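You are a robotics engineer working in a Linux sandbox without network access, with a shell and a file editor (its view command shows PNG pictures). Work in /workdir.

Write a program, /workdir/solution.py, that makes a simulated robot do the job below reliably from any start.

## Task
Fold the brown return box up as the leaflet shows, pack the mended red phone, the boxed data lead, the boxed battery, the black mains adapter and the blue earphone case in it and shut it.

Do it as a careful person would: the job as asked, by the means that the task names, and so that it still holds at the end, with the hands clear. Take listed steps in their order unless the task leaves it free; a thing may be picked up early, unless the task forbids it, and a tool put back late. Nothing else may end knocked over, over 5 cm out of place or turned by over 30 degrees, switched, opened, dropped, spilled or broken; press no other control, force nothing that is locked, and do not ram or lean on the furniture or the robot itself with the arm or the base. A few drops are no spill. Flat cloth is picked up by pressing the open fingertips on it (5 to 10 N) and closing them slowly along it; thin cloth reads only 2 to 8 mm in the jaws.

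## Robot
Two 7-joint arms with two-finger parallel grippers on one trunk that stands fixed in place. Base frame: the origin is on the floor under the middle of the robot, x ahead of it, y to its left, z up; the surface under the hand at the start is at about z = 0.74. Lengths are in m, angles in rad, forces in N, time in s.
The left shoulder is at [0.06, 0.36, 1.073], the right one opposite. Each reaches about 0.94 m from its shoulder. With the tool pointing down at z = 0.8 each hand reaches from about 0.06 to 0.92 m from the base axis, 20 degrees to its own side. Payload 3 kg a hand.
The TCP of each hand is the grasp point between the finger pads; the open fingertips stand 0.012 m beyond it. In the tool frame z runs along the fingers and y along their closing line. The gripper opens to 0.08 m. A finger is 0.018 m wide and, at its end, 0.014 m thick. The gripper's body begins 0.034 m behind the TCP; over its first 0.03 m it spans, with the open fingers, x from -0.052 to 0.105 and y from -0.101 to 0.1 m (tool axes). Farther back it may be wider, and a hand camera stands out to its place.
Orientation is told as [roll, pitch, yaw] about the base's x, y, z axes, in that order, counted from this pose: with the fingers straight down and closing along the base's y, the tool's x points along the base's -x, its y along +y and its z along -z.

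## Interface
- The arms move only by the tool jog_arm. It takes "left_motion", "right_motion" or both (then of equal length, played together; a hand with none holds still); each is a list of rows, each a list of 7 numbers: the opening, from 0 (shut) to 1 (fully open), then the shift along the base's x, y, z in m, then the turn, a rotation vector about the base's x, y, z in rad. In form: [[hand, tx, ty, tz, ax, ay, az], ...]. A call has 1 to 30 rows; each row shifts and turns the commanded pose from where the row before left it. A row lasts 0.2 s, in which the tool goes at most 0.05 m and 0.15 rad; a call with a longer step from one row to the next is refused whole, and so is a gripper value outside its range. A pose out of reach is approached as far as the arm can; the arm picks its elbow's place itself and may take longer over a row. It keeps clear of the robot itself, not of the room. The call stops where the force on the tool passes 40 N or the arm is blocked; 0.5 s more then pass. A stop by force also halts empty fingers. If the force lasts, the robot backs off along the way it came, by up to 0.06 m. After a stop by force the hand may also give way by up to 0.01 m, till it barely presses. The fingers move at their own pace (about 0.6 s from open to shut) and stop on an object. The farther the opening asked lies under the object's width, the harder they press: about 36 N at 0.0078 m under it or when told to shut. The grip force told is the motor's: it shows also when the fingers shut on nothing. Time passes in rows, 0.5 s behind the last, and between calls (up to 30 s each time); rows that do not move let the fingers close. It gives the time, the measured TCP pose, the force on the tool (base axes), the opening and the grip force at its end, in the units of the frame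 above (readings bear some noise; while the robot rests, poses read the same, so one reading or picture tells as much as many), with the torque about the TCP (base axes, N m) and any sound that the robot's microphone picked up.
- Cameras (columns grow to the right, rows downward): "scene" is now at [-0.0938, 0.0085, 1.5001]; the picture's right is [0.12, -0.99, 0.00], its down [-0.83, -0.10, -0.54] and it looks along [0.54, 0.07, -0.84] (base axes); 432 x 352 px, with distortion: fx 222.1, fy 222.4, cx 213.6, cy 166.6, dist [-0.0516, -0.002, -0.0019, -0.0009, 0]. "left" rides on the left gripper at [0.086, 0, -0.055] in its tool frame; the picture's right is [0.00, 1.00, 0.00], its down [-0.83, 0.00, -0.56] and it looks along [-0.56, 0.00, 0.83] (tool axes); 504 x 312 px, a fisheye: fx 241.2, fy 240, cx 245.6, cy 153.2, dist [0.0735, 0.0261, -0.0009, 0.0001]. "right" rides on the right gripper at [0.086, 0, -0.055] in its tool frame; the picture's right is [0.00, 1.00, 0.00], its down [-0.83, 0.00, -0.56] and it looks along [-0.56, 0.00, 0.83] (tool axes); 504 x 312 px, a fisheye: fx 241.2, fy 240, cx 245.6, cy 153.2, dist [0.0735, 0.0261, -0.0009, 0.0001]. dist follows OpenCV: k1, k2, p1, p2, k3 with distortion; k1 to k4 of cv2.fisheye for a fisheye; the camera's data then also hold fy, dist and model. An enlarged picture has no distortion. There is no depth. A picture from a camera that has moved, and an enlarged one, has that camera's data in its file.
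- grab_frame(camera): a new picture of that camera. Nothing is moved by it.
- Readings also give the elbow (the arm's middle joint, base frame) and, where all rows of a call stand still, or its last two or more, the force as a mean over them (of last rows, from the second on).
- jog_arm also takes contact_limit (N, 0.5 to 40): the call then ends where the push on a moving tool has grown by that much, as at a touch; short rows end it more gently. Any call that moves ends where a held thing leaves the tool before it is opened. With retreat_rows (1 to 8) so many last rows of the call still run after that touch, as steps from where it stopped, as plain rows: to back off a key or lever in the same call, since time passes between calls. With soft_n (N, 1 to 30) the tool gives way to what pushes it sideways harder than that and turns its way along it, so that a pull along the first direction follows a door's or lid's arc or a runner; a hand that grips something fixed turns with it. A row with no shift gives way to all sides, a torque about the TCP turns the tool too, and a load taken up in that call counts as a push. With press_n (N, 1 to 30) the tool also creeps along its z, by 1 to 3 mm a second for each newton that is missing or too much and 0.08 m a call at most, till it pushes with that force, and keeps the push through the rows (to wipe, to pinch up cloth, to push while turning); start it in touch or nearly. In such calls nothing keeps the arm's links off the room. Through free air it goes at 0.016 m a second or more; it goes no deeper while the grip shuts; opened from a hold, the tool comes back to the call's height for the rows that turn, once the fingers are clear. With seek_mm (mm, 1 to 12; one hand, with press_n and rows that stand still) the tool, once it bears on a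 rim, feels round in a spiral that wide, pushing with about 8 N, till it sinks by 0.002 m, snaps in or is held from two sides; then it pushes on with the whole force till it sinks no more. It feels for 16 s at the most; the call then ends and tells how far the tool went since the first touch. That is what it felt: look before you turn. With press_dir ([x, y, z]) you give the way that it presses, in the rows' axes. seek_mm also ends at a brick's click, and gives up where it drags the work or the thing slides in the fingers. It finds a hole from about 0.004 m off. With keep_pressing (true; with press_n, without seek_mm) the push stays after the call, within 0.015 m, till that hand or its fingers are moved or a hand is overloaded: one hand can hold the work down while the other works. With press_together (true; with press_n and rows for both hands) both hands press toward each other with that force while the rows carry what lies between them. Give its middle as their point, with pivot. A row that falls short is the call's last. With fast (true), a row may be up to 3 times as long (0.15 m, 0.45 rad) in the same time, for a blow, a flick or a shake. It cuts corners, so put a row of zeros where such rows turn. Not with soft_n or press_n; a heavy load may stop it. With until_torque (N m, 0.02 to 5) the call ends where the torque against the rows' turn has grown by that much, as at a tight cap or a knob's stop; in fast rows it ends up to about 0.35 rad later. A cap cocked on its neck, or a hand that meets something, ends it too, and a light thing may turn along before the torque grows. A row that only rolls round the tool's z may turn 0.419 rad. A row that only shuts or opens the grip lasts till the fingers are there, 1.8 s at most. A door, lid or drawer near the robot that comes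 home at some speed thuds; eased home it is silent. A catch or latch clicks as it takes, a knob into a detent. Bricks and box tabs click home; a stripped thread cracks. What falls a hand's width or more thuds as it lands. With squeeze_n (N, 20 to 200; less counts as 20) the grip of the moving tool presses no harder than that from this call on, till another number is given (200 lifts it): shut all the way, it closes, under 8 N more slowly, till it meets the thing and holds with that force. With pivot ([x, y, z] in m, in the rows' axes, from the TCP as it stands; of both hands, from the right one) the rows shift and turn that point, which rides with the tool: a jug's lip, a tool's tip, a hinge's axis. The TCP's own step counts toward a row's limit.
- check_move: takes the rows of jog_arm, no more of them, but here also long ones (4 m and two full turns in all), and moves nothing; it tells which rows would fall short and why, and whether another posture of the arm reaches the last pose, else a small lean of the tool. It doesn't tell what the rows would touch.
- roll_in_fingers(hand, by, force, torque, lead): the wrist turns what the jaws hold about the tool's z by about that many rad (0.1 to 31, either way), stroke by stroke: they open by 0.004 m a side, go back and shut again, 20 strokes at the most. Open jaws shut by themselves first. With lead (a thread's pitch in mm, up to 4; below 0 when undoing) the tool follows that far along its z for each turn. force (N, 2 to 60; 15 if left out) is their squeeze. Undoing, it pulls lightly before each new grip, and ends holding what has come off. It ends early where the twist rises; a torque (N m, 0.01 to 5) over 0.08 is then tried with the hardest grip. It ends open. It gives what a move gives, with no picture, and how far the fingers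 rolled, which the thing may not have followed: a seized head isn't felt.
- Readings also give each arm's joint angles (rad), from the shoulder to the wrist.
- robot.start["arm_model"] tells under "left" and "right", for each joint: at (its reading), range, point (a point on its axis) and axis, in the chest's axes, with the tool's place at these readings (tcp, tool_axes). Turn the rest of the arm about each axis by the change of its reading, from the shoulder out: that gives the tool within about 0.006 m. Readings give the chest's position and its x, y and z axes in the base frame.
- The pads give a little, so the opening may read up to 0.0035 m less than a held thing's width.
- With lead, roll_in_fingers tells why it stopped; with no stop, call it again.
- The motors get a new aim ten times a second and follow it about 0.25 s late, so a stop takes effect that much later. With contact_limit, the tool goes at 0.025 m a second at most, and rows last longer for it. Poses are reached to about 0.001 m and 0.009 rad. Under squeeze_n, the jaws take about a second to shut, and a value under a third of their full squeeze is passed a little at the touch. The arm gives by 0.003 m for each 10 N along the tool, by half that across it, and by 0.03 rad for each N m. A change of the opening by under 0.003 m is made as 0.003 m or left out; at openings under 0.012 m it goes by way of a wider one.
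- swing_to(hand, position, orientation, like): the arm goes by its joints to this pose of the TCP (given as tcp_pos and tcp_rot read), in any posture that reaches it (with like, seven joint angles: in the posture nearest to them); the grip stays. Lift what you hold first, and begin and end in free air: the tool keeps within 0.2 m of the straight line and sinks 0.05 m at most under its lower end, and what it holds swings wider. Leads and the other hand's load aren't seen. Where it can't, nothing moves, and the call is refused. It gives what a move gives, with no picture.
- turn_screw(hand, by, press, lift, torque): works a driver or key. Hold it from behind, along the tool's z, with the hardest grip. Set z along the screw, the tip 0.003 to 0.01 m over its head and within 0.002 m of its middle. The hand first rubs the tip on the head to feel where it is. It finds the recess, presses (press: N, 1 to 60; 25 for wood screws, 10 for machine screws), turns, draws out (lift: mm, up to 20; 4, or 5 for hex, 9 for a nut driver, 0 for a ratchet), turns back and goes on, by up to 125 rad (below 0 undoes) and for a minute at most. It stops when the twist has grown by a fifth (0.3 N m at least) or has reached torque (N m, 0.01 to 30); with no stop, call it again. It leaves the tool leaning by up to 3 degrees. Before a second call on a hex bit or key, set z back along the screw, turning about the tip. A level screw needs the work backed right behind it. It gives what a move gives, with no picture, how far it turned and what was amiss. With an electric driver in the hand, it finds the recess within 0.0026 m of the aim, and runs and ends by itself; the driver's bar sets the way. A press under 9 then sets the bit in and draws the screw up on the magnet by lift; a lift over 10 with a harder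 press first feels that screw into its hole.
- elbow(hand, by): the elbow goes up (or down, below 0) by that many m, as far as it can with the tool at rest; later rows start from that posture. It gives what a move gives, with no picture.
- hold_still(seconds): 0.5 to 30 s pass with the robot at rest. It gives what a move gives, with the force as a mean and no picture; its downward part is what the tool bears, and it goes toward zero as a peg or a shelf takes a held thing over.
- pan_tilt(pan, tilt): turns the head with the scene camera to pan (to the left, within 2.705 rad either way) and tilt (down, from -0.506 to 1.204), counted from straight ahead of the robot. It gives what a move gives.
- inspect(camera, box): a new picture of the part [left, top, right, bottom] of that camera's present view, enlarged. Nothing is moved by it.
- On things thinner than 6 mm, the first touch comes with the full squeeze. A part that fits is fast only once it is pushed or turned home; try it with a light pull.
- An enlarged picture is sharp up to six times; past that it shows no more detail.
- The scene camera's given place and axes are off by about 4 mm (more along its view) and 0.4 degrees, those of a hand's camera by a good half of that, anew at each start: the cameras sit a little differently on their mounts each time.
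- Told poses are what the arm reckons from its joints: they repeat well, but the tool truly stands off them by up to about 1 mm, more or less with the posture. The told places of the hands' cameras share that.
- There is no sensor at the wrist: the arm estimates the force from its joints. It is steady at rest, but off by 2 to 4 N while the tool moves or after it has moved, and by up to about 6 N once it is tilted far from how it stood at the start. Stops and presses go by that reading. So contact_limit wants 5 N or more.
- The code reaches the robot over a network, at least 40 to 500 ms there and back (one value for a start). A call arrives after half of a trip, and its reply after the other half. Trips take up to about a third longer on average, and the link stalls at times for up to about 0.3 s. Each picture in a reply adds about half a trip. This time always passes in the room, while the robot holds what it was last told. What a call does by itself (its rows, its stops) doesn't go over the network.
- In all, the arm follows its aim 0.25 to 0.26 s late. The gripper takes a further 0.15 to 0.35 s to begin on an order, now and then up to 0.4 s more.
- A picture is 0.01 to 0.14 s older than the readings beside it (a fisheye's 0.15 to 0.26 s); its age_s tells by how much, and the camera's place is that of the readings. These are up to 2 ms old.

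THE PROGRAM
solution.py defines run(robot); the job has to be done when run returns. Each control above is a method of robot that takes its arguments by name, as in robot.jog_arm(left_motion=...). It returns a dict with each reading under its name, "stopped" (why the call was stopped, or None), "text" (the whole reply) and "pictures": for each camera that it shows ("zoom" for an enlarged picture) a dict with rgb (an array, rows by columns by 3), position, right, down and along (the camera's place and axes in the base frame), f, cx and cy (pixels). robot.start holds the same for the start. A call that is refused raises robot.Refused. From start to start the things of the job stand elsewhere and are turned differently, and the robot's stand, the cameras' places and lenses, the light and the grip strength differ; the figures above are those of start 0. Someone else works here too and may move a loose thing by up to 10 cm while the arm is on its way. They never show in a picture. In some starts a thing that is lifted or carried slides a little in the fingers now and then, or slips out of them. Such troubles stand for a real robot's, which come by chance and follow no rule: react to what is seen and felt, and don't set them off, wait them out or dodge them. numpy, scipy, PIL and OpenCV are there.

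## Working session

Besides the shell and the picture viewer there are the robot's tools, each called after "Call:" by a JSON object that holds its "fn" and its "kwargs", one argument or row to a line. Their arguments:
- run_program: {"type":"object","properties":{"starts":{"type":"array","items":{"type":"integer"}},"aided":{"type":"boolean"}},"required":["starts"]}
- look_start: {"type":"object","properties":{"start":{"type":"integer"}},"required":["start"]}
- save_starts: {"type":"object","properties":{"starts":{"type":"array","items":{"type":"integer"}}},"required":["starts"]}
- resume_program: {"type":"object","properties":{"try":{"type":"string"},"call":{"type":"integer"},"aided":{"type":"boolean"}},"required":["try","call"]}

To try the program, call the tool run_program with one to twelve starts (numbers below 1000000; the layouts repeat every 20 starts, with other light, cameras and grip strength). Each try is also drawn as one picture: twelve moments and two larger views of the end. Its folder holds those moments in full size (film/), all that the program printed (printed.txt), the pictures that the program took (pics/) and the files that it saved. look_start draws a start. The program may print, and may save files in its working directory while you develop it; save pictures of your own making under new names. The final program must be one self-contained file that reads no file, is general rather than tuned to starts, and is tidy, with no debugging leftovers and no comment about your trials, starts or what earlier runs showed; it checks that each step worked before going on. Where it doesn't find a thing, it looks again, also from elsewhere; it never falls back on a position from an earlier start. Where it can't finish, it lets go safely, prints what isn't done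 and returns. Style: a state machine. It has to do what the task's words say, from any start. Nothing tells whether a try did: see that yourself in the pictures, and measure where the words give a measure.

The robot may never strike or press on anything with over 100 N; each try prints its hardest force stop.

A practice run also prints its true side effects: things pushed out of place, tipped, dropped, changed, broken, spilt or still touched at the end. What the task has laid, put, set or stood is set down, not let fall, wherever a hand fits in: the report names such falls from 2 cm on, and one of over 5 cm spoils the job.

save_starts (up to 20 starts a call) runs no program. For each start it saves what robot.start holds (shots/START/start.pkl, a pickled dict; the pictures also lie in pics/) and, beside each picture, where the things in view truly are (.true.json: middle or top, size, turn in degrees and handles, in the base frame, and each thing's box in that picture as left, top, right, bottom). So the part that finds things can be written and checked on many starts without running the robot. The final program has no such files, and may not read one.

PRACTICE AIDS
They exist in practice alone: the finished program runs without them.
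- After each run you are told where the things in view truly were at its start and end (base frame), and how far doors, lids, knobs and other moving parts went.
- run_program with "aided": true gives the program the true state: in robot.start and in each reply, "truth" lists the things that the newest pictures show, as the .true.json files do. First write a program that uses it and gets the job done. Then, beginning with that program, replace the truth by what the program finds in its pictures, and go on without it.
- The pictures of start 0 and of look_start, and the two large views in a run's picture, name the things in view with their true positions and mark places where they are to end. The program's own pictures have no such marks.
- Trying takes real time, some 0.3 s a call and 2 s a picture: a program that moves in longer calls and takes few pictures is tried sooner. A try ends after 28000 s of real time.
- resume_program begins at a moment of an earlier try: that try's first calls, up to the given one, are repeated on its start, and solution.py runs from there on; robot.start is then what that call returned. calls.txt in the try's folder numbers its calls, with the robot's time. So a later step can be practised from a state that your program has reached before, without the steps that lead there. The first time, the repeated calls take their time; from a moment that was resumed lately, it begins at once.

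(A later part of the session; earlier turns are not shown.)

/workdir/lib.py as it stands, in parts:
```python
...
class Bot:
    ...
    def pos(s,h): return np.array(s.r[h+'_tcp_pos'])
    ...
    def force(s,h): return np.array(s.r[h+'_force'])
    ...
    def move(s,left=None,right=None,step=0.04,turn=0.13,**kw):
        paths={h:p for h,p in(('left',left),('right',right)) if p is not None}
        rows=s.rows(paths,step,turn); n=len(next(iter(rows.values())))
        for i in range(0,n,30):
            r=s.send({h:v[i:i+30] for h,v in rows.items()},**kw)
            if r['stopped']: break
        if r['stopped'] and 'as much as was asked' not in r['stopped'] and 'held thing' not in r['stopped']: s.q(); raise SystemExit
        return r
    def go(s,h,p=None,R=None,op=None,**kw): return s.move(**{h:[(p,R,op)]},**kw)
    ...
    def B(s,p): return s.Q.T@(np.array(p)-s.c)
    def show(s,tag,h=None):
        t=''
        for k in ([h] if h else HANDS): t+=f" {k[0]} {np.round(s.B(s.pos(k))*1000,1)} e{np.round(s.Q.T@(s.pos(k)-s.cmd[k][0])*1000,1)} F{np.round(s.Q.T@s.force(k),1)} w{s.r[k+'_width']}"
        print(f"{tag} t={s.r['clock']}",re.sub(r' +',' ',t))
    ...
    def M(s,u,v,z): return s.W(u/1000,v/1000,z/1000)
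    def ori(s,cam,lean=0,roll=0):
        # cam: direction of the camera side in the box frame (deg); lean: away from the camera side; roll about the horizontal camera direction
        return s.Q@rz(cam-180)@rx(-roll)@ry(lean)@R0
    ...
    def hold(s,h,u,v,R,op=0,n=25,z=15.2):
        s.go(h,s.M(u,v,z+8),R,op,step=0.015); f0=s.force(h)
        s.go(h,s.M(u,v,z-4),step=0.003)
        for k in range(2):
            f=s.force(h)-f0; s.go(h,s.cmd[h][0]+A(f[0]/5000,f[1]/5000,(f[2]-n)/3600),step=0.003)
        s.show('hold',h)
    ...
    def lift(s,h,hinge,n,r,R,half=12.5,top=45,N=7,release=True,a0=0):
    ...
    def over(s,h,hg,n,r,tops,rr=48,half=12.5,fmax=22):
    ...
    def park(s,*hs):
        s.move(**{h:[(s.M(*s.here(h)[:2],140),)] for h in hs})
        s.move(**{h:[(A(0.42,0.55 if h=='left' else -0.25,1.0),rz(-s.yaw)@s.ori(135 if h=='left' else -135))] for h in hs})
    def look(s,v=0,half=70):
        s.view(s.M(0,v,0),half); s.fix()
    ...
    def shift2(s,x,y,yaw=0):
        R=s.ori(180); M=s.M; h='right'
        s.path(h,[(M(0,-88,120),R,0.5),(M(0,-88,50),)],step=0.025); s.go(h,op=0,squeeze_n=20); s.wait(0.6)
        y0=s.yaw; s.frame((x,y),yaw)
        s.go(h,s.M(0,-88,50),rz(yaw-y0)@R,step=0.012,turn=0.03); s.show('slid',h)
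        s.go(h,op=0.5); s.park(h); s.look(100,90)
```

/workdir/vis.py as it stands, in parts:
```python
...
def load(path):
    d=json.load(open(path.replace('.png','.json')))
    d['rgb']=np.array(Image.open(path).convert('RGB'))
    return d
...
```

```bash
cd /workdir; ls; cat lib.py; cat mk.sh; cat last.sh
```

```text
kin.py
last.sh
lib.py
mk.sh
pics
runs
shots
solution.py
start0
v
vis.py
import numpy as np, cv2, pickle, re
from scipy.spatial.transform import Rotation as Rot, Slerp
np.set_printoptions(precision=4,suppress=True,linewidth=200)
R0=np.diag([-1.,1,-1])
rad=np.radians
def rx(a): return Rot.from_rotvec([rad(a),0,0]).as_matrix()
def ry(a): return Rot.from_rotvec([0,rad(a),0]).as_matrix()
def rz(a): return Rot.from_rotvec([0,0,rad(a)]).as_matrix()
def A(*x): return np.array(x,float)
def S(a): return np.sin(rad(a))
def C(a): return np.cos(rad(a))
HANDS=('left','right')
class Bot:
    def __init__(s,robot):
        s.robot=robot; s.T={}; s.take(robot.start)
        if not hasattr(s,'r'): s.wait()
        s.op={h:min(1,round(s.r[h+'_width']/0.08,2)) for h in HANDS}
        s.cmd={h:(s.pos(h),s.rot(h)) for h in HANDS}
        s.cam=None; s.frame((0.45,0.2),0)
    def take(s,r):
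        if 'left_tcp_pos' in r: s.r=r
        for t in r.get('truth') or []: s.T[t['name'].replace('brown return box ','')]=t
        s.last=r
        extra=[l[:150] for l in r['text'].split('\n') if not re.match(r'(left_|right_|chest|head|clock|taken|stops so|\w+ joints allow)',l) and 'times; it has' not in l and 'as much as was asked' not in l]
        if extra: print('  TEXT',extra)
        return r
    def pos(s,h): return np.array(s.r[h+'_tcp_pos'])
    def rot(s,h): return Rot.from_euler('xyz',s.r[h+'_tcp_rot']).as_matrix()@R0
    def force(s,h): return np.array(s.r[h+'_force'])
    def sync(s,h): s.cmd[h]=(s.pos(h),s.rot(h))
    def rows(s,paths,step=0.04,turn=0.13):
        cur={h:s.cmd[h] for h in paths}; out={h:[] for h in paths}
        for k in range(max(len(p) for p in paths.values())):
            n=1; seg={}
            for h in paths:
                w=paths[h][min(k,len(paths[h])-1)]; p=cur[h][0] if w[0] is None else np.array(w[0],float); R=cur[h][1] if len(w)<2 or w[1] is None else w[1]
                if len(w)>2 and w[2] is not None: s.op[h]=w[2]
                d=p-cur[h][0]; v=Rot.from_matrix(R@cur[h][1].T).as_rotvec()
                n=max(n,int(np.ceil(np.linalg.norm(d)/step)),int(np.ceil(np.linalg.norm(v)/turn))); seg[h]=(d,v); cur[h]=(p,R)
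            for h in paths: out[h]+=[[float(s.op[h]),*map(float,seg[h][0]/n),*map(float,seg[h][1]/n)]]*n
        return out
    def send(s,rows,**kw):
        r=s.take(s.robot.jog_arm(**{h+'_motion':v for h,v in rows.items()},**kw))
        for h,v in rows.items():
            p,R=s.cmd[h]; m=re.search(r'in row (\d+)',r['stopped'] or '')
            for i,x in enumerate(v):
                x=np.array(x)
                if m and i==int(m.group(1))-1:
                    d=x[1:4]; 
                    if d@d>0: p=p+d*((s.pos(h)-p)@d)/(d@d)
                    break
                p=p+x[1:4]; R=Rot.from_rotvec(x[4:]).as_matrix()@R
            s.cmd[h]=(p,R)
            if r['stopped'] and 'as much as was asked' not in r['stopped'] or 'press_n' in kw or 'soft_n' in kw: s.sync(h)
            elif np.linalg.norm(s.pos(h)-p)>0.012: print('  SHORT',h,s.pos(h)-p); s.sync(h); r['stopped']='short'
        return r
    def move(s,left=None,right=None,step=0.04,turn=0.13,**kw):
        paths={h:p for h,p in(('left',left),('right',right)) if p is not None}
        rows=s.rows(paths,step,turn); n=len(next(iter(rows.values())))
        for i in range(0,n,30):
            r=s.send({h:v[i:i+30] for h,v in rows.items()},**kw)
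            if r['stopped']: break
        if r['stopped'] and 'as much as was asked' not in r['stopped'] and 'held thing' not in r['stopped']: s.q(); raise SystemExit
        return r
    def go(s,h,p=None,R=None,op=None,**kw): return s.move(**{h:[(p,R,op)]},**kw)
    def path(s,h,w,**kw): return s.move(**{h:w},**kw)
    def jog(s,h,rows,**kw): return s.send({h:[[s.op[h],*map(float,x)] for x in rows]},**kw)
    def snap(s,c='scene'): return s.take(s.robot.grab_frame(camera=c))['pictures'][c]
    def zoom(s,box,c='scene'): return s.take(s.robot.inspect(camera=c,box=[int(b) for b in box]))['pictures']['zoom']
    def wait(s,t=0.5): return s.take(s.robot.hold_still(seconds=t))
    def frame(s,c=None,yaw=None):
        if c is None:
            b=s.T['brown return box']; yaw=b['yaw']; c=b['centre']
        s.c=A(*c[:2],0.74); s.yaw=yaw; s.Q=rz(yaw)
    def W(s,u,v,z): return s.c+s.Q@A(u,v,z)
    def B(s,p): return s.Q.T@(np.array(p)-s.c)
    def show(s,tag,h=None):
        t=''
        for k in ([h] if h else HANDS): t+=f" {k[0]} {np.round(s.B(s.pos(k))*1000,1)} e{np.round(s.Q.T@(s.pos(k)-s.cmd[k][0])*1000,1)} F{np.round(s.Q.T@s.force(k),1)} w{s.r[k+'_width']}"
        print(f"{tag} t={s.r['clock']}",re.sub(r' +',' ',t))
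    def angles(s):
        tr=s.last.get('truth') or []
        b=[t for t in tr if t['name']=='brown return box']
        print('     ',{t['name'][17:]:t['now'] for t in tr if 'now' in t and abs(t['now'])>0.4},[(t['centre'],t['yaw'],t['tilt']) for t in b])
    def view(s,X,half=60):
        if s.cam is None: s.cam=s.robot.start['pictures'].get('scene') or s.snap()
        p=s.cam
        X=np.array(X)-p['position']; u=p['f']*(X@p['right'])/(X@p['along'])+p['cx']; v=p['f']*(X@p['down'])/(X@p['along'])+p['cy']
        z=s.zoom([max(0,u-half),max(0,v-half*.81),u+half,v+half*.81]); s.angles(); return z
    def M(s,u,v,z): return s.W(u/1000,v/1000,z/1000)
    def ori(s,cam,lean=0,roll=0):
        # cam: direction of the camera side in the box frame (deg); lean: away from the camera side; roll about the horizontal camera direction
        return s.Q@rz(cam-180)@rx(-roll)@ry(lean)@R0
    def here(s,h): return s.B(s.cmd[h][0])*1000
    def hold(s,h,u,v,R,op=0,n=25,z=15.2):
        s.go(h,s.M(u,v,z+8),R,op,step=0.015); f0=s.force(h)
        s.go(h,s.M(u,v,z-4),step=0.003)
        for k in range(2):
            f=s.force(h)-f0; s.go(h,s.cmd[h][0]+A(f[0]/5000,f[1]/5000,(f[2]-n)/3600),step=0.003)
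        s.show('hold',h)
    def fix(s):
        t=s.T['brown return box']; yaw=t['yaw']
        tr={x['name'][17:]:x for x in s.last.get('truth') or []}
        for k in ('lid flap','lid','back wall'):
            if 'pivot' in tr.get(k,{}) and 'brown return box'[17:] in tr:
                d=np.array(tr[k]['pivot'][:2])-t['centre'][:2]; yaw=np.degrees(np.arctan2(-d[0],d[1])); break
        s.frame(t['centre'],yaw); print('frame',s.c,round(yaw,2))
    def arc(s,hinge,n,a,rr,half=12.5,off=1.5,drop=12.3):
        n=A(*n,0); z=A(0,0,1)
        return A(*hinge,1.5)+rr*(C(a)*n+S(a)*z)+off*(S(a)*n-C(a)*z)+half*n+drop*z
    def P(s,h,pts,**kw): return s.path(h,[(s.M(*p),) for p in pts],**kw)
    def now(s,k): return s.T[k]['now']
    def lift(s,h,hinge,n,r,R,half=12.5,top=45,N=7,release=True,a0=0):
        n3=A(*n,0); M=lambda p:s.M(*p); Z=A(0,0,1)
        e=s.arc(hinge,n,a0,r,half); e[2]=12.2+0.8
        s.go(h,M(e+n3*6+Z*14),R,0,step=0.02); s.go(h,M(e+n3*6),step=0.005); s.go(h,M(e+n3*3),step=0.002)
        f0=s.force(h); push=lambda: (s.force(h)-f0)@s.Q@n3
        for k in range(9):
            p=e-n3*1.5*k; s.go(h,M(p),step=0.002)
            if push()>N-1: break
        s.show(f'edge {k} f={push():.1f}',h); d=(s.B(s.pos(h))*1000-e)@n3
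        p=p-r*(C(a0)*n3+Z*S(a0)); rr=r; log=[]
        for aa in ((2,4),(7,10),(14,18),(23,28),(34,40,top)):
            rr-=np.clip((N+1-push())/5,-0.5,1.5)
            s.P(h,[p+rr*(C(a)*n3+Z*S(a)) for a in a0+A(*aa)*(top-a0)/top],step=0.008); log.append(round(push(),1))
        print('  push',np.array(log),rr-r); s.angles()
        if not release: return d
        s.P(h,[p+(r+7)*(C(top)*n3+Z*S(top)),p+n3*(r+8)+Z*S(top)*r]); s.angles()
        return d
    def over(s,h,hg,n,r,tops,rr=48,half=12.5,fmax=22):
        w=[s.arc(hg,n,0,r,half)+A(*n,0)*6+A(0,0,30),s.arc(hg,n,0,r,half)+A(*n,0)*4+A(0,0,6)]
        w+=[s.arc(hg,n,a,r,half)+A(0,0,-(r-rr)) for a in range(20,91,10)]
        w+=[s.arc(hg,n,a,rr,half) for a in range(100,tops[0],10)]
        s.P(h,w,step=0.015)
        for a in tops:
            s.P(h,[s.arc(hg,n,a,rr,half)],step=0.005); s.show(f'fold{a}',h); s.angles()
            if s.force(h)[2]>fmax: break
        s.P(h,[s.arc(hg,n,a,rr,half) for a in range(a-10,89,-15)]+[s.arc(hg,n,75,r,half),s.arc(hg,n,75,r,half)+A(0,0,40)],step=0.015); s.angles()
    def up(s,h,z=130):
        p=s.here(h); s.go(h,s.M(p[0],p[1],z))
    def q(s): print('   q',[s.r[h+'_joint angles'] for h in HANDS])
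    def park(s,*hs):
        s.move(**{h:[(s.M(*s.here(h)[:2],140),)] for h in hs})
        s.move(**{h:[(A(0.42,0.55 if h=='left' else -0.25,1.0),rz(-s.yaw)@s.ori(135 if h=='left' else -135))] for h in hs})
    def look(s,v=0,half=70):
        s.view(s.M(0,v,0),half); s.fix()
    def rowto(s,h,p,R,p0=None,Q=None):
        if p0 is None: p0,Q=s.cmd[h]
        return [0.0,*map(float,p-p0),*map(float,Rot.from_matrix(R@Q.T).as_rotvec())]
    def ear(s,h,su,sv,R,pin=0.11,roll=4):
        M=lambda i,o,z: s.M(su*(111.5-i),sv*(88.5+o),z)
        Rr=s.Q@ry(su*roll)@s.Q.T@R; g=32; O=-g-6; I=g+6
        s.path(h,[(M(-42-O,50,110),Rr,0.8),(M(-42-O,50,38),)],step=0.02)
        s.path(h,[(M(-22-O,51,37),),(M(-5-O,51,37),)],step=0.008); s.angles()
        for aa in ((5,12),(20,30),(40,50,60,75,90,105)):
            s.path(h,[(M(51*S(a)-O,51*C(a),min(47,37+a*0.2)),) for a in aa],step=0.008); s.angles()
            if np.linalg.norm(s.force(h))>10: raise SystemExit
        s.path(h,[(M(49-O,20,48),),(M(42-O,55,48),),(M(34-I,55,46),R)],step=0.02); s.angles()
        s.path(h,[(M(49*S(a)-I,49*C(a),45),) for a in (55,75,90,105,122)],step=0.01); s.angles()
        s.go(h,M(2,-25,44),op=pin,squeeze_n=20); s.wait(0.6); s.show('pinch',h); s.angles()
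        s.go(h,op=0.8); s.path(h,[(M(6,0,48),),(M(6,22,50),),(M(6,22,110),)],step=0.015); s.angles()
    def angles(s):
        tr=s.last.get('truth') or []
        b=[t for t in tr if t['name']=='brown return box']
        old=getattr(s,'old',{}); now={''.join(w[0] for w in t['name'][17:].split()):t['now'] for t in tr if 'now' in t}
        print('     ',' '.join(f'{k}={v}' for k,v in now.items() if abs(v-old.get(k,0))>0.7),*[(*t['centre'][:2],t['yaw'],t['tilt']) for t in b if t['centre']!=old.get('c')])
        s.old={**old,**{k:v for k,v in now.items() if abs(v-old.get(k,0))>0.7},'c':b[0]['centre'] if b else None}
    def shift(s,x,y,yaw=0,h='right',su=-1):
        R=s.ori(-90 if h=='right' else 90); M=s.M
        s.path(h,[(M(su*116,0,110),R,0.6),(M(su*113,0,50),)],step=0.025); s.go(h,op=0,squeeze_n=20); s.wait(0.8)
        c=M(su*1.5,0,0); y0=s.yaw; s.frame((x,y),yaw)
        s.go(h,s.M(su*111.5,0,50),rz(yaw-y0)@R,step=0.012,turn=0.03); s.show('slid',h)
        s.go(h,op=0.6); s.park(h); s.look(0,80)
    def chain(s,t1,ph,r):
        d=lambda a:A(-C(a),S(a)); a=t1+ph
        return A(0,1.5)+61.2*d(t1)+6.8*d(t1+max(ph/2,ph-14))+r*d(a)+1.5*d(a-90)
    def rollover(s,h,u,L=63.5):
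        def T(t1,ph,op,drop=13):
            a=t1+ph
            p=s.chain(t1,ph,L)-A(0,drop) if a<90 else s.chain(t1,ph,L-drop)
            return (s.M(u,-91.5+p[0]-12.5-op/2,max(p[1],2)+12.2),None,op/80)
        for w in (((14,20,0),(16,32,0),(17,45,0),(19,60,0),(22,70,0),(28,74,0)),((32,74,14),(36,74,18),(41,74,22),(46,74,26),(52,72,30),(58,70,34),(64,68,38),(70,66,42)),((75,64,46),(80,62,46),(88,62,46)),((89,72,46),(89,82,46))):
            s.path(h,[T(*x) for x in w],step=0.008); s.show(f'a{w[-1]}',h); s.angles()
    def upright(s,h,su,v=90,roll=8):
        R=s.Q@ry(su*roll)@s.Q.T@s.ori(90); M=s.M
        def T(th):
            z=1.5+59.5*S(th)+40*C(th); i=40*S(th)-59.5*C(th)
            c=A(su*(111.5-i),v,z)
            return M(*(c-ry(su*roll)@A(su*78,0,35.3)))
        s.path(h,[(T(75)+A(0,0,0.02),R,0),(T(75)+A(0,0,0.003),)],step=0.02)
        for th in (82,88,92):
            s.go(h,T(th),step=0.004); s.show(f'up{th}'); s.angles()
        s.path(h,[(T(85)+A(0,0,0.003),),(T(80)+A(0,0,0.02),)],step=0.01); s.angles()
    def pinch(s,h,u):
        R=s.cmd[h][1]
        for op,z in ((46,58),(43,47),(36,38),(30,30),(36,22),(26,22),(0,22)):
            s.go(h,s.M(u,-93.5+max(op,20)/2,z+12.2),op=op/80,step=0.004,squeeze_n=200)
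        s.wait(0.5); s.show(f'{op} {z}',h); s.angles()
        RL=s.ori(179,0,12); s.hold('left',-10,78,RL,0,z=17.3,n=15)
        for ro in (3,6,9,12,15):
            w=s.r[h+'_width']*1000
            s.go(h,s.M(*(A(u,-93.5,22)+rx(ro)@A(0,w/2,12.2))),s.Q@rx(ro)@s.Q.T@R,turn=0.03); s.show(f'roll{ro}'); s.angles()
            if s.r[h+'_width']<0.012: break
        s.go(h,s.M(u,-88,34.2),R,turn=0.03); s.show('back',h); s.angles()
        s.view(s.M(0,-80,30),30)
        s.go(h,op=0.5); s.wait(); s.angles()
    def shift2(s,x,y,yaw=0):
        R=s.ori(180); M=s.M; h='right'
        s.path(h,[(M(0,-88,120),R,0.5),(M(0,-88,50),)],step=0.025); s.go(h,op=0,squeeze_n=20); s.wait(0.6)
        y0=s.yaw; s.frame((x,y),yaw)
        s.go(h,s.M(0,-88,50),rz(yaw-y0)@R,step=0.012,turn=0.03); s.show('slid',h)
        s.go(h,op=0.5); s.park(h); s.look(100,90)
#!/bin/bash
cat /workdir/lib.py - > /workdir/solution.py
#!/bin/bash
ls -d /workdir/runs/* | sort -V | tail -1
```

```bash
cd /workdir; cat vis.py; cat kin.py; sed -n '/^def run/,$p' solution.py; ls runs
```

```text
import numpy as np, cv2, json
from PIL import Image
def load(path):
    d=json.load(open(path.replace('.png','.json')))
    d['rgb']=np.array(Image.open(path).convert('RGB'))
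    return d
def project(p,X):
    X=np.asarray(X,float)-np.array(p['position'])
    x=X@np.array(p['right']); y=X@np.array(p['down']); z=X@np.array(p['along'])
    fy=p.get('fy',p['f']); m=p.get('model')
    if m=='fisheye':
        r=np.hypot(x,y); th=np.arctan2(r,z); k=p['dist']
        t=th*(1+k[0]*th**2+k[1]*th**4+k[2]*th**6+k[3]*th**8)
        s=t/np.maximum(r,1e-12); a,b=x*s,y*s
    else:
        a,b=x/z,y/z
        if m=='radial':
            k1,k2,p1,p2,k3=p['dist']; r2=a*a+b*b; g=1+k1*r2+k2*r2*r2+k3*r2**3
            a,b=a*g+2*p1*a*b+p2*(r2+2*a*a),b*g+p1*(r2+2*b*b)+2*p2*a*b
    return np.stack([p['f']*a+p['cx'],fy*b+p['cy']],-1)
def ortho(p,c,yaw,ur,vr,z,res=0.0005):
    # rows: +u up ; columns: +v left
    u=np.arange(ur[1],ur[0],-res); v=np.arange(vr[1],vr[0],-res)
    U,V=np.meshgrid(u,v,indexing='ij')
    X=np.stack([c[0]+U*np.cos(yaw)-V*np.sin(yaw),c[1]+U*np.sin(yaw)+V*np.cos(yaw),np.full_like(U,z)],-1)
    q=project(p,X).astype(np.float32)
    return cv2.remap(p['rgb'],q[...,0],q[...,1],cv2.INTER_CUBIC)
def montage(paths,out,cols=3,w=None,labels=True):
    ims=[Image.open(p).convert('RGB') if isinstance(p,str) else Image.fromarray(p) for p in paths]
    if w: ims=[im.resize((w,int(im.size[1]*w/im.size[0])),Image.LANCZOS) for im in ims]
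    W=max(i.size[0] for i in ims); H=max(i.size[1] for i in ims)
    M=Image.new('RGB',(W*cols,H*((len(ims)+cols-1)//cols)))
    from PIL import ImageDraw
    for j,im in enumerate(ims):
        if labels and isinstance(paths[j],str): ImageDraw.Draw(im).text((3,3),paths[j].split('/')[-1][:-4],fill=(255,255,0))
        M.paste(im,((j%cols)*W,(j//cols)*H))
    M.save(out)
import numpy as np, pickle
from scipy.spatial.transform import Rotation as Rot
AM=pickle.load(open('/workdir/shots/0/start.pkl','rb'))['arm_model']
CH=np.array([0,0,1.0729])
def fk(h,q):
    m=AM[h]; R=np.eye(3); t=np.zeros(3); P=[];Ax=[]
    for p,a,d in zip(m['point'],m['axis'],np.array(q)-m['at']):
        p=np.array(p);a=np.array(a)/np.linalg.norm(a); P.append(R@p+t+CH); Ax.append(R@a)
        Q=Rot.from_rotvec(a*d).as_matrix(); t=R@(p-Q@p)+t; R=R@Q
    return R@m['tcp']+t+CH, R@np.array(m['tool_axes']).T, np.array(P), np.array(Ax)
def ik(h,p,R,q,it=60,pref=None):
    q=np.array(q,float); lo,hi=np.array(AM[h]['range']).T
    for i in range(it):
        x,Q,P,Ax=fk(h,q); e=np.r_[p-x,Rot.from_matrix(R@Q.T).as_rotvec()*0.3]
        J=np.r_[np.cross(Ax,x-P).T,Ax.T*0.3]; Ji=J.T@np.linalg.inv(J@J.T+1e-4*np.eye(6))
        d=Ji@e
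        if pref is not None and i<it-15: d+=(np.eye(7)-Ji@J)@(pref-q)*0.2
        d*=min(1,0.3/np.abs(d).max()) if np.abs(d).max()>0 else 1
        q=np.clip(q+d,lo,hi)
    return q,np.linalg.norm(e)
def run(robot):
    b=Bot(robot); b.look(100,90); M=b.M
    b.shift2(0.4225,-0.005)
    RL=b.ori(90); RR=b.ori(0,20)
    b.move(left=[(M(150,350,150),RL,0),(M(180,290,60),)],right=[(M(-70,0,170),b.ori(-90),0),(M(-70,200,150),RR,0),(M(-70,200,90),)])
    b.hold('right',-70,200,RR,0,z=16.9)
    n=(1,0)
    d=b.lift('left',(105,285),n,56,RL); print('d',d)
    b.over('left',(105+d,290),n,56,(160,170,176,182),rr=43)
    b.park('left','right'); b.look(100,90)
    b.shift2(0.515,-0.005)
    RL=b.ori(180,25); RR=b.ori(-90)
    b.move(left=[(M(40,330,200),RL,0),(M(20,310,50),)],right=[(M(-150,100,200),RR,0),(M(-180,235,80),)])
    b.hold('left',20,310,RL,0,z=17.2)
    n=(-1,0)
    d=b.lift('right',(-105,235),n,56,RR); print('d',d)
    b.over('right',(-105-d,230),n,56,(160,170,176,182),rr=43)
    b.park('left','right'); b.look(100,90)
002_start0
003_start0
004_start0
005_start0
006_start0
007_start0
008_start0
009_start0
010_start0
011_start0
012_start0
013_start0
014_start0
015_start0
016_start0
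017_start0
018_start0
019_start0
020_start0
021_start0
022_start0
023_start0
024_start0
025_start0
026_start0
027_start0
028_start0
029_start0
030_start0
031_start0
032_start0
033_start0
034_start0
035_start0
```

```bash
cd /workdir; ls v | head -100; ls runs/035_start0 runs/035_start0/pics runs/035_start0/film; tail -30 runs/035_start0/calls.txt
```

```text
blank.png
leaf.png
m.png
o.png
ortho.png
s0.png
scenes0.png
scenes1.png
runs/035_start0:
calls.txt
film
film.png
pics
printed.txt
solution.py

runs/035_start0/film:
00_318s.png
01_336s.png
02_336s.png
03_352s.png
04_375s.png
05_375s.png
06_398s.png
07_398s.png
08_421s.png
09_443s.png
10_443s.png
11_467s.png

runs/035_start0/pics:
257_scene.json
257_scene.png
258_zoom.json
258_zoom.png
266_zoom.json
266_zoom.png
295_zoom.json
295_zoom.png
304_zoom.json
304_zoom.png
334_zoom.json
334_zoom.png
259 425.6 s inspect
260 429.9 s jog_arm
261 430.9 s jog_arm
262 432.6 s jog_arm
263 433.6 s jog_arm
264 434.5 s jog_arm
265 435.7 s jog_arm
266 437.0 s jog_arm
267 438.8 s jog_arm
268 439.9 s jog_arm
269 440.7 s jog_arm
270 441.6 s jog_arm
271 442.4 s jog_arm
272 443.3 s jog_arm
273 444.2 s jog_arm
274 445.2 s jog_arm
275 446.3 s jog_arm
276 447.4 s jog_arm
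277 448.4 s jog_arm
278 449.7 s jog_arm
279 450.8 s jog_arm
280 454.8 s jog_arm
281 455.9 s jog_arm
282 456.9 s jog_arm
283 457.8 s jog_arm
284 458.6 s jog_arm
285 461.5 s jog_arm
286 463.0 s jog_arm
287 466.2 s jog_arm
288 466.4 s inspect
```

View /workdir/start0/pics/000_scene.png

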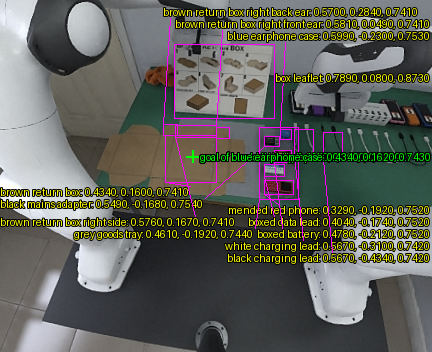

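View /workdir/v/leaf.png

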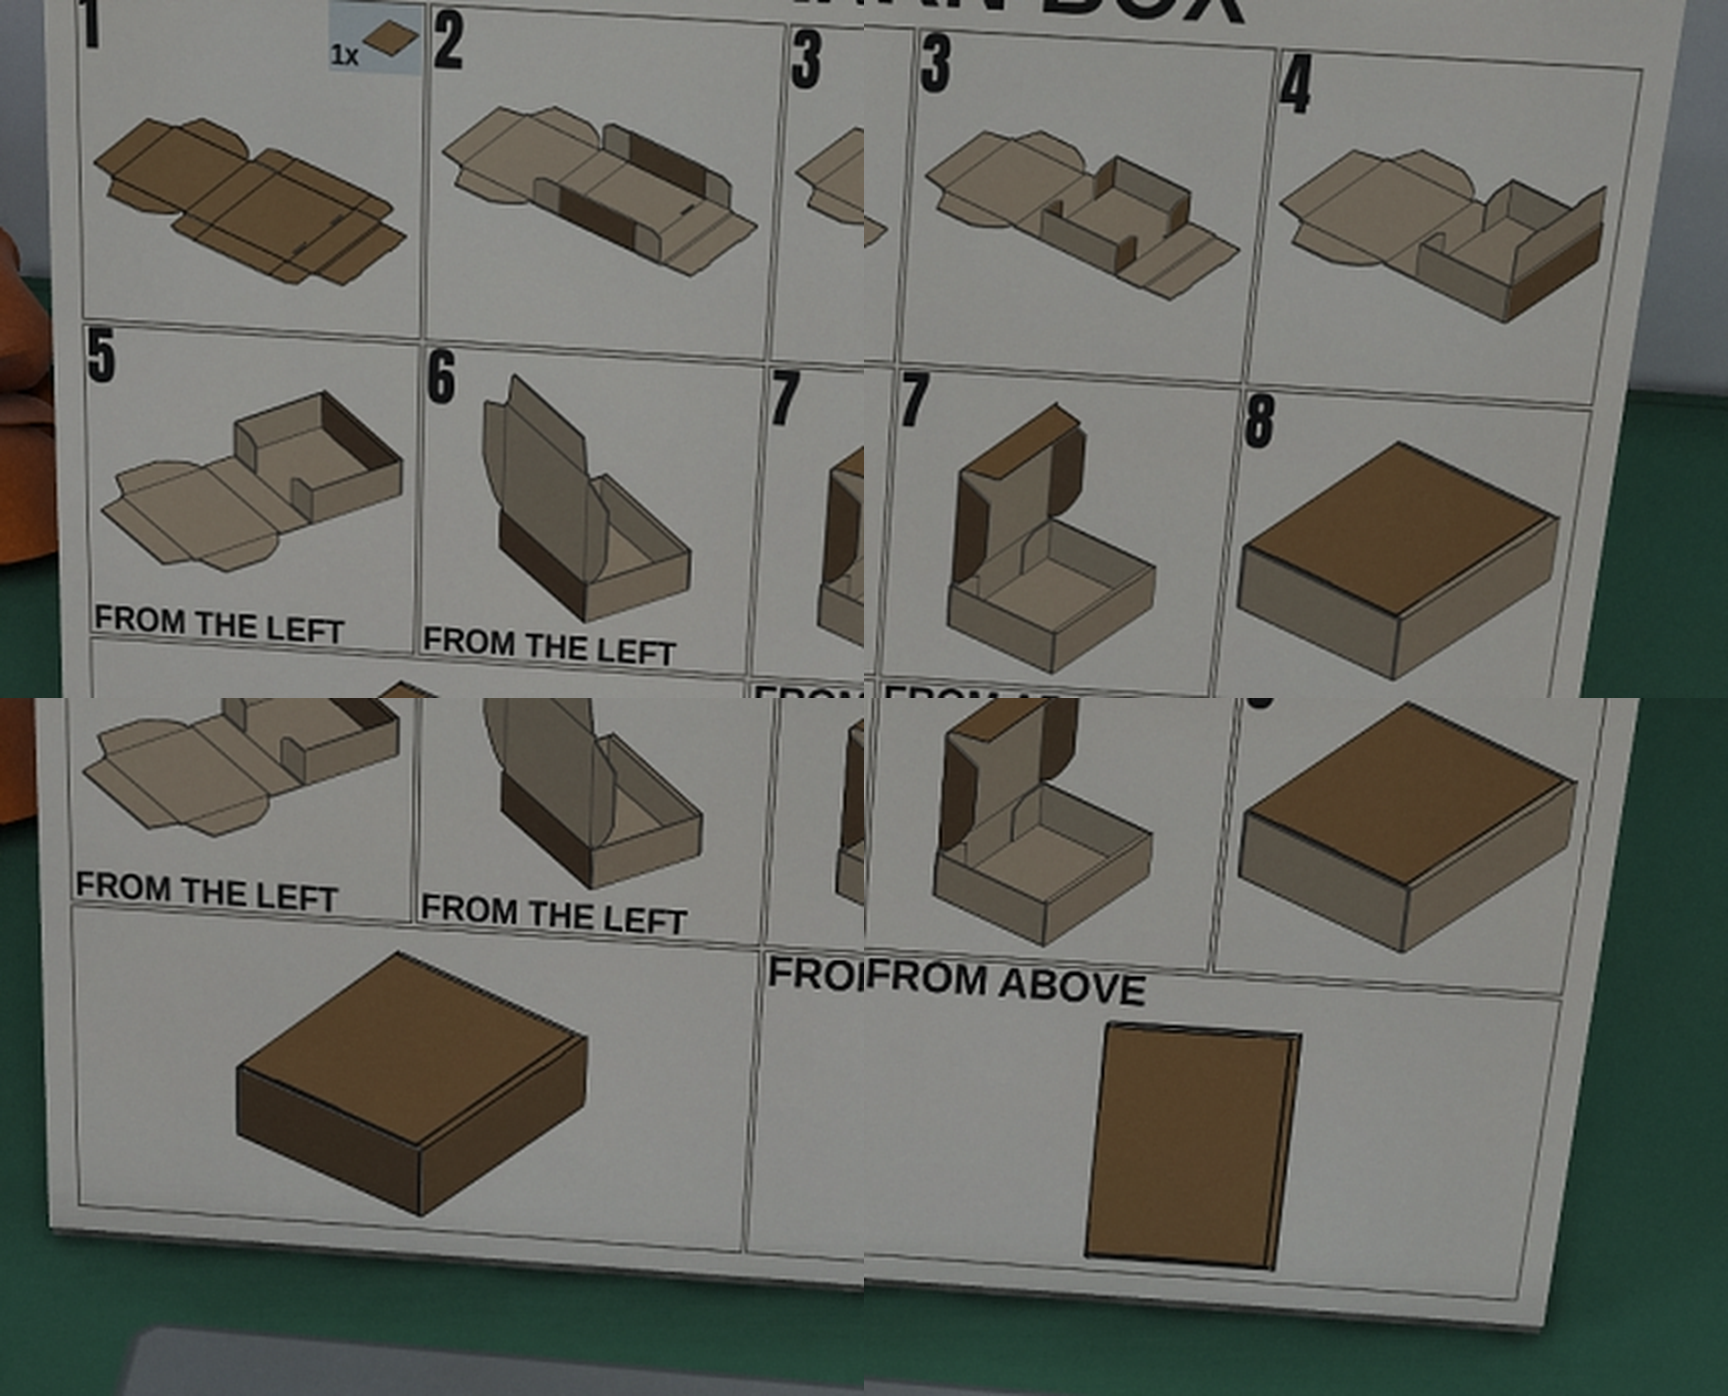

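View /workdir/runs/035_start0/pics/334_zoom.png

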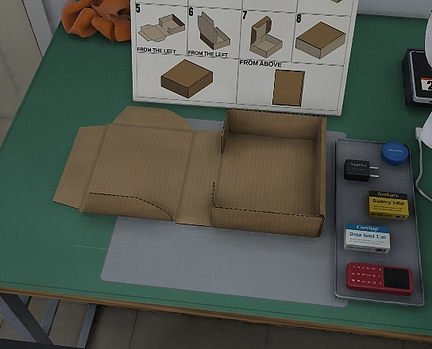

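```bash
cd /workdir; cat runs/035_start0/printed.txt | cut -c1-220; cat runs/035_start0/calls.txt | sed -n 205,260p | tr '\n' ';'; cat shots/0/pics/*scene*.true.json | python3 -c "
import json,sys
for t in json.load(sys.stdin): print(t)
" | cut -c1-420
```

```text
       (0.513, 0.169, 1.0, 0)
frame [0.513 0.169 0.74 ] 0.53
slid t=364.1  r [ 0. -87. 50.] e[-0. 1. -0.] F[-1.2 0.4 -1.5] w0.0095
      wt=79.9 fw=89.6 iw=99.3 lfe=89.6 rfe=89.6 (0.423, -0.004, 0.0, 0)
frame [ 0.423 -0.004  0.74 ] -0.0
hold t=380.2  r [-70.3 200.8 17.1] e[0.1 3.1 9.8] F[-1.6 -1.7 20.8] w0.0
edge 3 f=6.7 t=387.2  l [171.9 285.8 15.6] e[2.9 0.8 2.6] F[ 7. -1.6 -0.4] w0.0
  push [ 5.3  0.4 -0.8  0.3 -0.1] -5.299999999999997
      lbe=84.9 rbe=85.7 ls=88.7 rs=88.7
      
d -1.5999999999999943
fold160 t=399.1  l [ 75.8 290.2 31.3] e[-0.2 0.2 1.4] F[-1.1 -0.9 -0.6] w0.0
      
fold170 t=400.1  l [ 73.4 290.6 24.6] e[-0.4 0.6 1.9] F[ 0.5 -1.2 1.4] w0.0
      
fold176 t=401.1  l [ 73.2 290.3 20.1] e[0.1 0.3 1.8] F[ 0.5 -0.2 1.5] w0.0
      
fold182 t=401.9  l [ 72.7 290.3 15.2] e[-0.2 0.3 1.4] F[-0.4 -0.2 0.7] w0.0
      
      
      
frame [ 0.423 -0.004  0.74 ] -0.0
slid t=420.9  r [ -2. -86.5 49.5] e[-2. 1.5 -0.5] F[-2.5 -0.7 -2.4] w0.0095
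       (0.514, -0.003, 0.0, 0)
frame [ 0.514 -0.003  0.74 ] 0.18
hold t=434.5  l [ 20.3 310.6 17.3] e[2.7 0.1 9.5] F[-4.9 -0.9 23.8] w0.0
edge 5 f=7.7 t=444.2  r [-173.1 237.1 12.2] e[-7.1 2.1 -0.8] F[-9. 0. -0.7] w0.0
  push [8.  9.3 7.2 9.2 7.1] 0.27928388513945634
      llw=48.7 (0.515, -0.004, 0.0, 0)
      llw=20.2
d -0.428819269922343
fold160 t=455.9  r [-79.5 232.4 31.6] e[-2.3 2.4 1.7] F[-2.2 0.6 1.7] w0.0
      llw=157.5
fold170 t=456.9  r [-76.9 232.2 25. ] e[-1.9 2.2 2.3] F[-2.3 1.2 3.4] w0.0
      llw=166.7
fold176 t=457.8  r [-76.5 232.3 21.5] e[-2.2 2.3 3.2] F[-1.3 1. 2.5] w0.0
      llw=171.3
fold182 t=458.6  r [-76.2 232.1 20. ] e[-2.1 2.1 6.2] F[-2.6 -1.4 9.9] w0.0
      
      llw=94.5
       (0.515, -0.003, 0.0, 0)
frame [ 0.515 -0.003  0.74 ] 0.35
205 338.4 s jog_arm;206 340.1 s jog_arm;207 341.2 s jog_arm;208 343.1 s jog_arm;209 343.2 s grab_frame;210 343.5 s inspect;211 345.2 s jog_arm;212 346.4 s hold_still;213 348.6 s jog_arm;214 351.4 s jog_arm;215 351.5 s grab_frame;216 351.8 s inspect;217 356.4 s jog_arm;218 358.8 s jog_arm;219 360.1 s hold_still;220 364.1 s jog_arm;221 365.4 s jog_arm;222 366.8 s jog_arm;223 368.8 s jog_arm;224 369.0 s inspect;225 374.9 s jog_arm;226 376.5 s jog_arm;227 378.3 s jog_arm;228 379.3 s jog_arm;229 380.2 s jog_arm;230 381.3 s jog_arm;231 382.5 s jog_arm;232 383.6 s jog_arm;233 384.6 s jog_arm;234 385.5 s jog_arm;235 386.3 s jog_arm;236 387.2 s jog_arm;237 388.3 s jog_arm;238 389.4 s jog_arm;239 390.5 s jog_arm;240 391.7 s jog_arm;241 392.9 s jog_arm;242 394.0 s jog_arm;243 398.1 s jog_arm;244 399.1 s jog_arm;245 400.1 s jog_arm;246 401.1 s jog_arm;247 401.9 s jog_arm;248 404.8 s jog_arm;249 406.4 s jog_arm;250 411.6 s jog_arm;251 411.8 s inspect;252 414.9 s jog_arm;253 417.4 s jog_arm;254 418.6 s hold_still;255 420.9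 s jog_arm;256 422.1 s jog_arm;257 423.4 s jog_arm;258 425.4 s jog_arm;259 425.6 s inspect;260 429.9 s jog_arm;time_s
things
```

```bash
cd /workdir; python3 - <<'E'
s=open('lib.py').read()
old=s[s.index("        s.go(h,M(e+n3*6+Z*14),R,0,step=0.02)"):s.index("        s.show(f'edge {k}")]
new='''        s.go(h,M(e+n3*7+Z*14),R,0,step=0.02); s.go(h,M(e+n3*7-Z*4),step=0.004); s.show('table',h)
        zz=lambda: s.B(s.pos(h))[2]*1000
        zt=np.clip(zz(),11,13.5)+0.9; e[2]=zt
        s.go(h,M(e+n3*7+Z*0.5),step=0.004)
        for k in (5,3):
            e[2]-=0.8*(zz()-zt); s.go(h,M(e+n3*k),step=0.002); s.show('appr',h)
        f0=s.force(h); push=lambda: (s.force(h)-f0)@s.Q@n3
        for k in range(9):
            e[2]-=0.6*(zz()-zt); p=e-n3*1.5*k; s.go(h,M(p),step=0.002)
            if push()>N-1: break
'''
s=s.replace(old,new); open('lib.py','w').write(s)
E
./mk.sh <<'E'
def run(robot):
    b=Bot(robot); b.look(100,90); M=b.M
    RL=b.ori(90); RR=b.ori(0,20)
    b.move(left=[(M(150,350,150),RL,0),(M(180,280,60),)],right=[(M(-70,0,170),b.ori(-90),0),(M(-70,200,150),RR,0),(M(-70,200,90),)])
    b.hold('right',-70,200,RR,0,z=16.9)
    n=(1,0)
    d=b.lift('left',(105,275),n,56,RL); print('d',d)
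    b.over('left',(105+d,285),n,56,(160,168),rr=43)
    b.park('left','right'); b.look(100,90)
    b.shift2(0.515,-0.005)
    RL=b.ori(180,25); RR=b.ori(-90)
    b.move(left=[(M(40,330,200),RL,0),(M(20,310,50),)],right=[(M(-150,100,200),RR,0),(M(-180,235,80),)])
    b.hold('left',20,310,RL,0,z=17.2)
    n=(-1,0)
    d=b.lift('right',(-105,235),n,56,RR); print('d',d)
    b.over('right',(-105-d,230),n,56,(160,168),rr=43)
    b.park('left','right'); b.look(100,90)
E
```

```text
(no output)
```

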